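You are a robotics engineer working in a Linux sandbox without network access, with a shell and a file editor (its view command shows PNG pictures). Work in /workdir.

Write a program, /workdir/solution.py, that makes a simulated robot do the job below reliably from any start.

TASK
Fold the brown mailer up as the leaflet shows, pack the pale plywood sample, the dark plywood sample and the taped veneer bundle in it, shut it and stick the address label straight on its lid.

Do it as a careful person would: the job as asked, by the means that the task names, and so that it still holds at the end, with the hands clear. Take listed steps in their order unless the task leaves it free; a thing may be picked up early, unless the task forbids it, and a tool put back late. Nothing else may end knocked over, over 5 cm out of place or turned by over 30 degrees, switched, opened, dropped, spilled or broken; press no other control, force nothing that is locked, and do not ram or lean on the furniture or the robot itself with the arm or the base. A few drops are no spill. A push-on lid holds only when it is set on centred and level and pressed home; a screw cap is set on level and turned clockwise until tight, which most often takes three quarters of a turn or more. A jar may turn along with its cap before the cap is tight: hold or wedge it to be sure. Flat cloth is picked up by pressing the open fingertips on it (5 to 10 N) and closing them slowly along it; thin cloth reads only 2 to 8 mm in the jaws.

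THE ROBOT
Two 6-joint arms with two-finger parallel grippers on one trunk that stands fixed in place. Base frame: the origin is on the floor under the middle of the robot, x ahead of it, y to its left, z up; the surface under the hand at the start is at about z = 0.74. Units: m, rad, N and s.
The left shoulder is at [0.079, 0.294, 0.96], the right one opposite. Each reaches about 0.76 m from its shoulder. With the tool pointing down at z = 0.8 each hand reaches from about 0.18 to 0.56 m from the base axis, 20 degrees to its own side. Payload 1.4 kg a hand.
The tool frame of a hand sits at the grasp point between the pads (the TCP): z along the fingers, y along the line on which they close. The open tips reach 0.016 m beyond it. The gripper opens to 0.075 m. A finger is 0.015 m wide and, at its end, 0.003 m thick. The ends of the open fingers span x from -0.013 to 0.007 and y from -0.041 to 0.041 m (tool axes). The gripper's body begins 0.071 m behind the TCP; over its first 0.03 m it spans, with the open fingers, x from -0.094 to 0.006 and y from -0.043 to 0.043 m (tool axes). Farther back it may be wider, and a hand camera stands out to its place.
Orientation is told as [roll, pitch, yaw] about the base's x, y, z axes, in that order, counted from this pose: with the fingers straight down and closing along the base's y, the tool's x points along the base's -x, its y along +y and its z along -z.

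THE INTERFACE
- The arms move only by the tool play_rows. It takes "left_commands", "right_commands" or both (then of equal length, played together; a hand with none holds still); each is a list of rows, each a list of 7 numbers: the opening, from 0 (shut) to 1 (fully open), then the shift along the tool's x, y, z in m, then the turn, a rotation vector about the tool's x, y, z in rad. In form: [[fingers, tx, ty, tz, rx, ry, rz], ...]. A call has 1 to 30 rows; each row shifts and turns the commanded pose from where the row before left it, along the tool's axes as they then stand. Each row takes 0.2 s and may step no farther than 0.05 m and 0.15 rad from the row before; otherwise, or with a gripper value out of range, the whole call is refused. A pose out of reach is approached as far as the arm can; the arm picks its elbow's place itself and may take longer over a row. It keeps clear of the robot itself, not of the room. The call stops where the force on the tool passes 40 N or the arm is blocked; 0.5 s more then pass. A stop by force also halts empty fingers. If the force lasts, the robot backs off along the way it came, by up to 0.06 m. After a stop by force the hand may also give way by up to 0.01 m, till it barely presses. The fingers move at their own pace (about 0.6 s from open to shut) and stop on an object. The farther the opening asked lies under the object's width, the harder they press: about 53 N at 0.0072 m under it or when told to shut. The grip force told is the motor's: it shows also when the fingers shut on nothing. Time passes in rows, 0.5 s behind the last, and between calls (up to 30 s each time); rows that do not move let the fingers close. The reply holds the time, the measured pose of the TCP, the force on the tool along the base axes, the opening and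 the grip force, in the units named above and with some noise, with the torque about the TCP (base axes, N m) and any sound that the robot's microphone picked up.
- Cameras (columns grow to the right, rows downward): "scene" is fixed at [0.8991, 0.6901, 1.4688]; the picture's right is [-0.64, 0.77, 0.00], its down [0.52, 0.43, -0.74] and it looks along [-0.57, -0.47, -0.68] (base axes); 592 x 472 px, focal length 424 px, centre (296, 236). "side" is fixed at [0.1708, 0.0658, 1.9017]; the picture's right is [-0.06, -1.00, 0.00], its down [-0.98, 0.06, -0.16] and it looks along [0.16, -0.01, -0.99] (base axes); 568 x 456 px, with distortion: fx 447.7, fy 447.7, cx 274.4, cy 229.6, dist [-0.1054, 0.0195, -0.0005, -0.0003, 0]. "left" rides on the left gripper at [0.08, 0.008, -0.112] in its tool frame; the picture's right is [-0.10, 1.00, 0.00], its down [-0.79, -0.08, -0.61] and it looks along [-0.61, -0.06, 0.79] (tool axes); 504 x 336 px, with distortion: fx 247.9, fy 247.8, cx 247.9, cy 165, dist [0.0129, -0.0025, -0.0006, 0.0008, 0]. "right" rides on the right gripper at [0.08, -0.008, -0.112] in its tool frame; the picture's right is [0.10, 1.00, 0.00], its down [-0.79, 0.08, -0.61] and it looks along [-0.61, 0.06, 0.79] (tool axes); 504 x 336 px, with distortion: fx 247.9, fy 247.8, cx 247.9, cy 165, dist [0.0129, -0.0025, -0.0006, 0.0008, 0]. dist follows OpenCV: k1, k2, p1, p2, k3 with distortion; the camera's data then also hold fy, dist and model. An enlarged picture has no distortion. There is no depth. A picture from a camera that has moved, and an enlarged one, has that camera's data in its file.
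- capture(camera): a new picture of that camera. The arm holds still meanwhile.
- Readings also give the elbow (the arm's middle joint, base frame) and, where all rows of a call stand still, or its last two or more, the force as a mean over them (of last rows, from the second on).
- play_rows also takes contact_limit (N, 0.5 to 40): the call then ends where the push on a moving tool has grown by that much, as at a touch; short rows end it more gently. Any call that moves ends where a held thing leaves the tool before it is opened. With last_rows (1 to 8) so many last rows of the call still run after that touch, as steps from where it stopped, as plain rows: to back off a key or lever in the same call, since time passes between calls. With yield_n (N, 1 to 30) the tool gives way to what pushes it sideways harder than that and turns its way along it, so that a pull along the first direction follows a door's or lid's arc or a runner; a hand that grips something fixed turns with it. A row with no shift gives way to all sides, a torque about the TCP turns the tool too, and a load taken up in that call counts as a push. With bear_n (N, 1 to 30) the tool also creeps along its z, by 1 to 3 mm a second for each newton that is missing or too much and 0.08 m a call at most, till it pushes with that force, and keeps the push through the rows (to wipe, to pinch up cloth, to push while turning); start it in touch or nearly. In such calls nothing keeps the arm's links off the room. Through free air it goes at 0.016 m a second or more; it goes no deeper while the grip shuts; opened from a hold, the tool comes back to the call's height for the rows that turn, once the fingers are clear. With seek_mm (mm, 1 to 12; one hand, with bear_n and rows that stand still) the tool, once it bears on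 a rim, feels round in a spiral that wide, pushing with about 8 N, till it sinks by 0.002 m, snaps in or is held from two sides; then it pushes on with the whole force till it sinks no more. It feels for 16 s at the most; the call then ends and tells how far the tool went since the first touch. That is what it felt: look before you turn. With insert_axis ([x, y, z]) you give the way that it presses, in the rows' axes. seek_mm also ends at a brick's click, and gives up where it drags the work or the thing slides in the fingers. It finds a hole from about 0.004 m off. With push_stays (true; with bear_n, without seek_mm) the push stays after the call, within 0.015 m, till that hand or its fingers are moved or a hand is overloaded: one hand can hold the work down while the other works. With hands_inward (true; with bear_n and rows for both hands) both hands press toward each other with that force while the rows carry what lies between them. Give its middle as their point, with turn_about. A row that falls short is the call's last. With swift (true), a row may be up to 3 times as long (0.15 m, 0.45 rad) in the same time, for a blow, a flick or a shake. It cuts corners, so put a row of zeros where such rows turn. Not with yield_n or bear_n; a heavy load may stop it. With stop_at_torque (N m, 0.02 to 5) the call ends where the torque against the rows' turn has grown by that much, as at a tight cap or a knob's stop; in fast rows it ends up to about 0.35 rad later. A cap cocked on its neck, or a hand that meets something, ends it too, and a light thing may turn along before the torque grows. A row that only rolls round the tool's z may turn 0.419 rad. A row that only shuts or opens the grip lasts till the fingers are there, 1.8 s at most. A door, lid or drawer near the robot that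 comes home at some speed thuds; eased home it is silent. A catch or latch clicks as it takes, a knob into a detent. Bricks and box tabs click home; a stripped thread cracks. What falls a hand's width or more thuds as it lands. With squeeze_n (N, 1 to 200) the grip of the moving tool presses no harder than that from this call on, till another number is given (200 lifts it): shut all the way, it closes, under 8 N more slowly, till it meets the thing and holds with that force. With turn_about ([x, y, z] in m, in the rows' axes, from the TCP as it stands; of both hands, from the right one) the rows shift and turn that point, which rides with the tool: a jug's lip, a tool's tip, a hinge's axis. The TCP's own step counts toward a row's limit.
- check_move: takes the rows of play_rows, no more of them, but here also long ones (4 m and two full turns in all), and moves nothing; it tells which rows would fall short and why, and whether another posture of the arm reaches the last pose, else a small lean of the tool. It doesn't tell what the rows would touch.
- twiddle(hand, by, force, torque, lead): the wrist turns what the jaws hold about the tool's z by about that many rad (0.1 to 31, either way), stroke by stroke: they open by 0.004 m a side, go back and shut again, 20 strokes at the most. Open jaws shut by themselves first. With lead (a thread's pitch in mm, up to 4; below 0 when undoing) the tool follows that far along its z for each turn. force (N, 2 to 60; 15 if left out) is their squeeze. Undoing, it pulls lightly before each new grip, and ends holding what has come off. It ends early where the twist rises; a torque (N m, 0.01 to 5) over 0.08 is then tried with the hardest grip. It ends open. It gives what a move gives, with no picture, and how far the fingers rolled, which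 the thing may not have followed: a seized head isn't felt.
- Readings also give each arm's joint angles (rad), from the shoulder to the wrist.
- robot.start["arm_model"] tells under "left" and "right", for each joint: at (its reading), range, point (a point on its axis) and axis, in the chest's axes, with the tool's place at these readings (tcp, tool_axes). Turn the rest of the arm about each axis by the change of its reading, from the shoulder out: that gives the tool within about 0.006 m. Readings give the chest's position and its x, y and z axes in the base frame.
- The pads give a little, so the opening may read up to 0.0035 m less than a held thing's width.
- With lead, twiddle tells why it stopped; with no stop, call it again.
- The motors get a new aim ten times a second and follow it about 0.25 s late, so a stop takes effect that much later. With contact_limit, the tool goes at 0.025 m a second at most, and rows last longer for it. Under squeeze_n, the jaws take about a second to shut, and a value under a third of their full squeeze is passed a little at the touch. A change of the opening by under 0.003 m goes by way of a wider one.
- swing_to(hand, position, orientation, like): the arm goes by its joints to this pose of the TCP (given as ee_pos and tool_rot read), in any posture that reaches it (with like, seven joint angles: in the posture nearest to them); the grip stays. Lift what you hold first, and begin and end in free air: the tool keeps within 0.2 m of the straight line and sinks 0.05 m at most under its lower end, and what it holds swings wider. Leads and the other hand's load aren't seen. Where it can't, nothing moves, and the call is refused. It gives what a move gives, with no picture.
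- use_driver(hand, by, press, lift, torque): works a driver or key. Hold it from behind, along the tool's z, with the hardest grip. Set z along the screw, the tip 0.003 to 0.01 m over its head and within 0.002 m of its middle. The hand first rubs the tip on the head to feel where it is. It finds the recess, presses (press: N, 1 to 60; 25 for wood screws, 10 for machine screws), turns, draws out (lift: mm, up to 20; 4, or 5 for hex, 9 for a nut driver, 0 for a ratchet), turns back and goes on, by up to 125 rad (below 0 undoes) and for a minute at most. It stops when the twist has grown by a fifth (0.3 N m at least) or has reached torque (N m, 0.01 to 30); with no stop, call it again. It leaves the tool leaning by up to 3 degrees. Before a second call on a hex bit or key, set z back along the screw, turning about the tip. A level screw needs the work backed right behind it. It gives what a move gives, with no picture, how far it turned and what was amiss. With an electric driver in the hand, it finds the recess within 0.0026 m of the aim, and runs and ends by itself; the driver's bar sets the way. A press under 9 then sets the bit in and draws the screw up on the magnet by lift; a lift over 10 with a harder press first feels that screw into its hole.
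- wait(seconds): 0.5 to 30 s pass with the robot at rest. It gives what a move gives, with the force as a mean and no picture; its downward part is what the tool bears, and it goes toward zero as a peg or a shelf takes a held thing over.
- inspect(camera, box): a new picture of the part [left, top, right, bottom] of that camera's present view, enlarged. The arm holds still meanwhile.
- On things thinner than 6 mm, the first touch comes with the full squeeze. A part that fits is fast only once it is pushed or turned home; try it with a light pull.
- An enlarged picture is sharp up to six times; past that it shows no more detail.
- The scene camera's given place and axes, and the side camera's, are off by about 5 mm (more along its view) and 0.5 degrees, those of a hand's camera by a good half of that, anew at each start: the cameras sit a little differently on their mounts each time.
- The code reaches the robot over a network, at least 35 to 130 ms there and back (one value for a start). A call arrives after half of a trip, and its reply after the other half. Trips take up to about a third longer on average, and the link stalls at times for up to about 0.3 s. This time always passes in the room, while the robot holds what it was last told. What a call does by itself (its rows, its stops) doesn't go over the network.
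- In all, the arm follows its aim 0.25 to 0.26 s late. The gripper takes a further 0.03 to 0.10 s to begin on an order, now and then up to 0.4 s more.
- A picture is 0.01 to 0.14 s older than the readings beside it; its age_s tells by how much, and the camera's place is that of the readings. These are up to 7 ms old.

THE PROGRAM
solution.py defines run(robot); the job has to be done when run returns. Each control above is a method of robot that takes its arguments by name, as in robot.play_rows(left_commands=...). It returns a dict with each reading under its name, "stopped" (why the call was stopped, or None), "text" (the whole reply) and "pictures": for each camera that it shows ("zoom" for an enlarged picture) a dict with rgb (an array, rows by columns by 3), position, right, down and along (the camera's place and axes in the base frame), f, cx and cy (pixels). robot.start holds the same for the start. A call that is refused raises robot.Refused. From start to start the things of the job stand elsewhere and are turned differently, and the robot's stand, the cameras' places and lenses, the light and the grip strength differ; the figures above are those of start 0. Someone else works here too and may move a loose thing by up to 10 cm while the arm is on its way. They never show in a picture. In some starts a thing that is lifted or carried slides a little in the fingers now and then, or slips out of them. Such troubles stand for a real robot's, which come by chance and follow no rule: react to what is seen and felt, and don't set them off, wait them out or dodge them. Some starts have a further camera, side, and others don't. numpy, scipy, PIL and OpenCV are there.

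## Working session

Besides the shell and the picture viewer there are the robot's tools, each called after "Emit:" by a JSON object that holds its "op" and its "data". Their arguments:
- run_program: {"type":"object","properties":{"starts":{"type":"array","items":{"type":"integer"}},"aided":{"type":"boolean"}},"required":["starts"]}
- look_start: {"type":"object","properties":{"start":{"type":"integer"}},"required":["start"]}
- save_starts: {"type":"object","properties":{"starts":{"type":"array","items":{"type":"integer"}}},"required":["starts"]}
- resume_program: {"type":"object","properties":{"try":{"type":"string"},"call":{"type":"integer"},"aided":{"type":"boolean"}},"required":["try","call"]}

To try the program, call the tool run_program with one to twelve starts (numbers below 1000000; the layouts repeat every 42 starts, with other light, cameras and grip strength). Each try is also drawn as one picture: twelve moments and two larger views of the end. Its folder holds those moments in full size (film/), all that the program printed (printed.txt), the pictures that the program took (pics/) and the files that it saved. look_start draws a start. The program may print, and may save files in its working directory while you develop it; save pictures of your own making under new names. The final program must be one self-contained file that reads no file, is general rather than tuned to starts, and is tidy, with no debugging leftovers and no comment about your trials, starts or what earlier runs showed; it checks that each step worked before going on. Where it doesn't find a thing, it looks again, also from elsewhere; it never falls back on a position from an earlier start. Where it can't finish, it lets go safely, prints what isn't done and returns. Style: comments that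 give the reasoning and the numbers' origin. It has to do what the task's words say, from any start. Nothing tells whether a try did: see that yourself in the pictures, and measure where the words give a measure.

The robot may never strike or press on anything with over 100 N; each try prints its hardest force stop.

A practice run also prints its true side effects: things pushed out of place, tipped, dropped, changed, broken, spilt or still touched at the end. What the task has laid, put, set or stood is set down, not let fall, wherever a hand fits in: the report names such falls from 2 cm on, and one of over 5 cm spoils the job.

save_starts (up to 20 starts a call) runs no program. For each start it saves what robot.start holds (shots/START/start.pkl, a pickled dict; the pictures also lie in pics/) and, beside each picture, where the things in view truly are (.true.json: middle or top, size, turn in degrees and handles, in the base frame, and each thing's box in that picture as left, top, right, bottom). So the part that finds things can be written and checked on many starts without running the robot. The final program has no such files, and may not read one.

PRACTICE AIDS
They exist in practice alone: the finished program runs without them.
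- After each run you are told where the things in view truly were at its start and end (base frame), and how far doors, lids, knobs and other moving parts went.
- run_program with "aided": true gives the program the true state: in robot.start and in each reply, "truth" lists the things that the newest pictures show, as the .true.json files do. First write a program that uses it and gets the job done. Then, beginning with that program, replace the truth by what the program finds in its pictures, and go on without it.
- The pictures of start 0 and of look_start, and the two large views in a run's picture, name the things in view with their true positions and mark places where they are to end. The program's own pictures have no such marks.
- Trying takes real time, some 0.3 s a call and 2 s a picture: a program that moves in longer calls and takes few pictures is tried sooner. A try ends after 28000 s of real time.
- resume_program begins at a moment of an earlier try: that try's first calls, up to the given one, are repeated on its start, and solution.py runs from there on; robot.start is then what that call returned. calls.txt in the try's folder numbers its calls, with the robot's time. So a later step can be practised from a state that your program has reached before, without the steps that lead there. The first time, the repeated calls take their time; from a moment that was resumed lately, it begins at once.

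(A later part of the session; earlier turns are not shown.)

View /workdir/view/s.png

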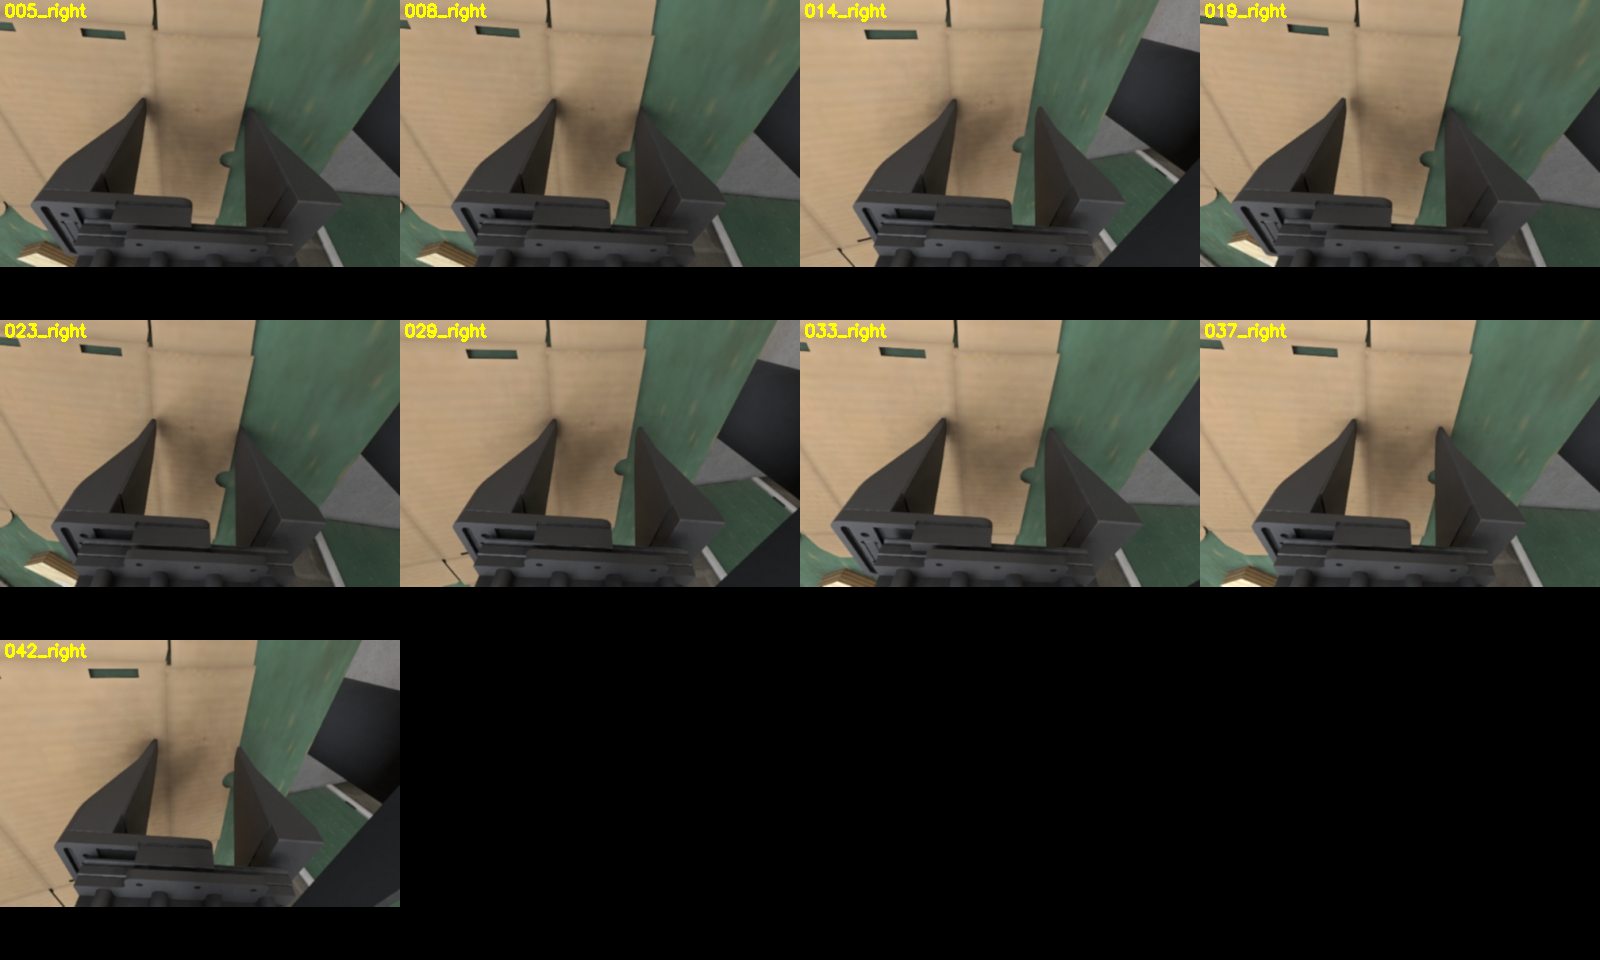

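```bash
cd /workdir; ls; cat src/dev.py; cat src/x1.py
```

```text
pics
runs
shots
solution.py
src
start0
tools
view
import numpy as np, cv2, time
from scipy.spatial.transform import Rotation as Rot
np.set_printoptions(precision=3,suppress=True,linewidth=200)
R0=np.diag([-1.,1.,-1.]); A=np.array; rad=np.radians
LOG=open('log.txt','w')
def log(*a): print(*a,file=LOG,flush=True)
def rpy(r,p,y): return Rot.from_euler('xyz',[r,p,y]).as_matrix()@R0
def unit(v): v=A(v,float); return v/np.linalg.norm(v)
def rot(ax,deg): return Rot.from_rotvec(unit(ax)*rad(deg)).as_matrix()
def frame(z,x):
    z=unit(z); x=unit(A(x,float)-z*(z@A(x,float))); return np.stack([x,np.cross(z,x),z],1)
TIP=A([-0.003,0,0.016])
def proj(c,P):
    d=A(P)-c['position']; z=d@c['along']; x=d@c['right']/z; y=d@c['down']/z
    if 'dist' in c:
        k=c['dist']; r2=x*x+y*y; f=1+k[0]*r2+k[1]*r2*r2; x,y=x*f,y*f
    return A([c['cx']+c['f']*x,c['cy']+c['f']*y]),z
class B:
    def __init__(s,robot):
        s.r=robot; s.last=robot.start; s.ang={}; s.th={}
        s.cmd={h:s.pose(h)+(min(1,s.last[h+'_opening']/0.075),) for h in('left','right')}
        s.cams=dict(robot.start['pictures']); s.truth()
    def truth(s):
        for t in s.last.get('truth',[]):
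            s.th[t['name']]=t
        s.ang={''.join(w[0] for w in t['name'].split()[2:]):t['now'] for t in s.last.get('truth',[]) if 'now' in t}
    def box(s):
        m=s.th['brown mailer']; s.c=A(m['centre'][:2]+[0.74]); s.M=rot([0,0,1],m['yaw'])
    def W(s,p): return s.c+s.M@(A(p,float)/1000)
    def pose(s,h): return A(s.last[h+'_ee_pos']),rpy(*s.last[h+'_tool_rot'])
    def tip(s,h,pt=TIP):
        p,R=s.pose(h); return s.M.T@(p+R@pt-s.c)*1000
    def go(s,v=40,tag='',hold=0,pt=TIP,**k):
        """per hand a list of (tip in box mm, R in box axes, grip)"""
        T={h:k.pop(h) for h in('left','right') if h in k}
        T={h:(w if isinstance(w,list) else [w]) for h,w in T.items()}
        m=max(len(w) for w in T.values()); P={h:[] for h in T}; cur={h:s.cmd[h] for h in T}
        for i in range(m):
            n=1; tg={}
            for h,w in T.items():
                t,R,g=w[min(i,len(w)-1)]; R=s.M@R; t=s.W(t); tg[h]=(t,R,g); p0,Rc,_=cur[h]
                n=max(n,int(np.ceil(np.linalg.norm(t-p0-Rc@pt)*1000/v-1e-6)),int(np.ceil(Rot.from_matrix(Rc.T@R).magnitude()/0.14)))
            for h,(t,R,g) in tg.items():
                p0,Rc,g0=cur[h]; rv=Rot.from_matrix(Rc.T@R).as_rotvec(); t0=p0+Rc@pt
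                for j in range(1,n+1):
                    Q=Rc@Rot.from_rotvec(rv*j/n).as_matrix(); P[h].append((t0+(t-t0)*j/n-Q@pt,Q,g0+(g-g0)*j/n))
                cur[h]=P[h][-1]
        for h in P: P[h]+=[P[h][-1]]*hold
        N=len(next(iter(P.values())))
        for a in range(0,N,30):
            kw={}
            for h in P:
                rows=[]
                for p,Q,g in P[h][a:a+30]:
                    p0,Rc,_=s.cmd[h]; rows.append([float(np.clip(g,0,1))]+list(Rc.T@(p-p0))+list(Rot.from_matrix(Rc.T@Q).as_rotvec())); s.cmd[h]=(p,Q,g)
                kw[h+'_commands']=rows
            s.last=s.r.play_rows(**kw,**k); s.truth()
            extra=[l for l in s.last['text'].split('\n') if len(l)>100 or not l.startswith(('t:','left_','right_','chest','left joints','right joints'))]
            if s.last['stopped']: log('   STOP',s.last['stopped'])
            extra=[l for l in extra if not l.startswith('stops so far')]
            if extra: log('   !!',extra)
            if any('commanded pose is now' in l for l in extra):
                for h in P: s.cmd[h]=s.pose(h)+(s.cmd[h][2],)
                break
            if any('reach' in l for l in extra): raise RuntimeError('short')
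        s.show(tag,T,pt)
    def show(s,tag='',T=('left','right'),pt=TIP):
        o=f"{tag} t={s.last['t']}"
        for h in T:
            p,Q,g=s.cmd[h]; c=s.M.T@(p+Q@pt-s.c)*1000
            o+=f" {h[0].upper()} {s.tip(h,pt).round(1)} d{(s.tip(h,pt)-c).round(1)} F{(s.M.T@s.last[h+'_force']).round(1)} o{s.last[h+'_opening']*1000:.1f}"
        if 'brown mailer' in s.th:
            m=s.th['brown mailer']; o+=f" box{(s.M.T@(A(m['centre'])-s.c)*1000).round(0)}{m['yaw']:.0f}/{m['tilt']}"
        log(o,' '.join(f'{k}={v:.0f}' for k,v in sorted(s.ang.items()) if abs(v)>0.5))
    def zoom(s,cam,p,w=0.3):
        if cam not in s.cams: s.cams.update(s.r.capture(camera=cam)['pictures'])
        c=s.cams[cam]; u,z=proj(c,s.W(p)); h=w*c['f']/z/2; H,Wd=c['rgb'].shape[:2]
        return s.r.inspect(camera=cam,box=[max(0,int(u[0]-h)),max(0,int(u[1]-h*.8)),min(Wd,int(u[0]+h)),min(H,int(u[1]+h*.8))])
def down(az,tilt=0,taz=0):
    """fingers down, camera side toward azimuth az (box axes, deg); then the tip is swung by tilt toward azimuth taz"""
    R=frame([0,0,-1],[np.cos(rad(az)),np.sin(rad(az)),0])
    return rot([np.sin(rad(taz)),-np.cos(rad(taz)),0],tilt)@R
def run(robot):
    b=B(robot); b.box()
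    b.go(right=([40,-93,120],down(0),1),left=([-200,-50,200],down(240),0),tag='above')
    pA=TIP+A([0,-0.0375,0])
    for tilt in (2,6,-2):
        Rr=down(0,tilt,90); log('tilt',tilt,Rr[:,1])
        b.box()
        b.go(right=([40,-93,25],Rr,1),tag='above')
        b.go(right=([40,-93,-10],Rr,1),v=6,tag='touch'); log(b.last['right_wrist_torque'],b.last['right_tool_rot'])
        robot.capture(camera='right')
        b.go(right=([40,-93,-10],Rr,0.86),hold=2,squeeze_n=12,tag='close'); log(b.last['right_wrist_torque'],b.last['right_tool_rot'],b.last['right_grasp_force'])
        b.go(right=([40,-93,-10],Rr,0.80),hold=2,tag='close'); log(b.last['right_wrist_torque'],b.last['right_tool_rot'],b.last['right_grasp_force'])
        robot.capture(camera='right')
        pA=TIP+A([0,-0.034,0])
        for t in (5,10,15,20):
            b.go(right=([40,-59,-12],down(0,tilt-t,90),0.78),pt=pA,v=3,tag=f't{t}'); log(b.last['right_wrist_torque'],b.last['right_tool_rot'],b.last['right_grasp_force'])
        robot.capture(camera='right')
        if b.ang.get('fw',0)>5: break
        b.go(right=([40,-59,30],down(0,tilt-t,90),1),pt=pA,v=8)
    else: return
    for t in (25,30):
        b.go(right=([40,-59,-12],down(0,tilt-t,90),0.7),pt=pA,v=3,tag=f't{t}')
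    robot.capture(camera='right')
    b.go(right=([40,-59,-12],down(0,tilt-t,90),1),pt=pA,hold=2,tag='open')
    b.go(right=([40,-59,30],down(0,tilt-t,90),1),pt=pA,v=8)
    for i in range(3): b.last=robot.wait(seconds=3); b.truth(); b.show()
```

```bash
cd /workdir; cat src/kin.py; cat tools/off.py; cat tools/vz.py; cat tools/last.sh; ls runs; ls view
```

```text
class Kin:
    """forward and inverse kinematics from robot.start['arm_model']"""
    def __init__(s,m,chest):
        u=[i for i,(a,b) in enumerate(m['range']) if b>a]; s.u=u
        s.at=A(m['at'])[u]; s.lim=A(m['range'])[u]; s.pt=A(m['point'])[u]+chest; s.ax=A([unit(m['axis'][i]) for i in u])
        s.p0=A(m['tcp'])+chest; s.R0=Rot.from_matrix(A(m['tool_axes']).T).as_matrix()
        s.K=[np.cross(np.eye(3),a) for a in s.ax]; s.K2=[k@k for k in s.K]
    def fk(s,q):
        R=np.eye(3); t=np.zeros(3); P=np.empty((6,3)); X=np.empty((6,3))
        for i in range(6):
            P[i]=R@s.pt[i]+t; X[i]=R@s.ax[i]; d=q[i]-s.at[i]
            R=R@(np.eye(3)+np.sin(d)*s.K[i]+(1-np.cos(d))*s.K2[i]); t=P[i]-R@s.pt[i]
        return R@s.p0+t,R@s.R0,P,X
    def ik(s,p,R,q=None,n=30):
        q=(s.at if q is None else q).copy()
        for it in range(n):
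            a,Q,P,X=s.fk(q); e=np.r_[p-a,0.2*cv2.Rodrigues(R@Q.T)[0].ravel()]
            if e@e<1e-8: break
            J=np.vstack([np.cross(X,a-P).T,0.2*X.T]); d=J.T@np.linalg.solve(J@J.T+1e-4*np.eye(6),e)
            q=np.clip(q+d*min(1,0.5/np.abs(d).max()),s.lim[:,0],s.lim[:,1])
        return q,np.linalg.norm(e)
    def margin(s,q): return np.minimum(q-s.lim[:,0],s.lim[:,1]-q)
import pickle,os,sys
os.chdir('/tmp')
exec(open('/workdir/src/dev.py').read()); exec(open('/workdir/src/kin.py').read())
os.chdir('/workdir')
st=pickle.load(open('/workdir/shots/0/start.pkl','rb'))
K={h:Kin(st['arm_model'][h],A([0,0,0.96])) for h in('left','right')}
import cv2,numpy as np,json,glob,sys
def load(f):
    c=json.load(open(f.replace('.png','.json'))); c={k:(np.array(v) if isinstance(v,list) else v) for k,v in c.items()}
    c['bgr']=cv2.imread(f); c['rgb']=c['bgr'][...,::-1]; return c
def proj(c,P):
    d=np.array(P,float)-c['position']; z=d@c['along']; x=d@c['right']/z; y=d@c['down']/z
    if 'dist' in c:
        k=c['dist']; r2=x*x+y*y; f=1+k[0]*r2+k[1]*r2*r2
        x,y=x*f+2*k[2]*x*y+k[3]*(r2+2*x*x),y*f+k[2]*(r2+2*y*y)+2*k[3]*x*y
    return np.stack([c['cx']+c['f']*x,c['cy']+c.get('fy',c['f'])*y],-1)
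def sheet(fs,out,cols=3,w=568,h=454,label=True):
    ims=[]
    for f in fs:
        i=cv2.imread(f) if isinstance(f,str) else f
        s=min(w/i.shape[1],h/i.shape[0]); i=cv2.resize(i,None,fx=s,fy=s,interpolation=cv2.INTER_CUBIC if s>1 else cv2.INTER_AREA)
        o=np.zeros((h,w,3),np.uint8); o[:i.shape[0],:i.shape[1]]=i[:h,:w]
        if label and isinstance(f,str): cv2.putText(o,f.split('/')[-1][:-4],(4,16),0,0.55,(0,255,255),2)
        ims.append(o)
    while len(ims)%cols: ims.append(np.zeros((h,w,3),np.uint8))
    cv2.imwrite(out,np.vstack([np.hstack(ims[i:i+cols]) for i in range(0,len(ims),cols)]))
if __name__=='__main__':
    # vz.py run pattern [from to] [cols] [w]
    d=sorted(glob.glob(f'/workdir/runs/{sys.argv[1]}*'))[0]
    fs=sorted(glob.glob(f'{d}/pics/*{sys.argv[2]}*.png'))
    fs=[f for f in fs if not f.split('/')[-1].startswith('000')]
    a=sys.argv[3] if len(sys.argv)>3 else ':'
    fs=eval(f'fs[{a}]') if ':' in a else [fs[int(i)] for i in a.split(',')]
    cols=int(sys.argv[4]) if len(sys.argv)>4 else 3; w=int(sys.argv[5]) if len(sys.argv)>5 else 500
    print(len(fs)); sheet(fs,'/workdir/view/s.png',cols,w,int(w*0.8))
#!/bin/bash
# last.sh [pattern slice cols w] : log and pictures of the newest run
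cd /workdir; d=$(ls -d runs/* | tail -1); n=$(basename $d); echo $n; cat $d/log.txt; python3 tools/vz.py $n "${1}" "${2:-:}" "${3:-4}" "${4:-400}"
004_start0
005_start6
006_start0
007_start0
007_start4
007_start8
008_start35
009_start11
010_start41
011_start41
012_start41
013_start41
014_start41
leaf.png
rect.png
s.png
scene_a.png
side_a.png
z2.png
```

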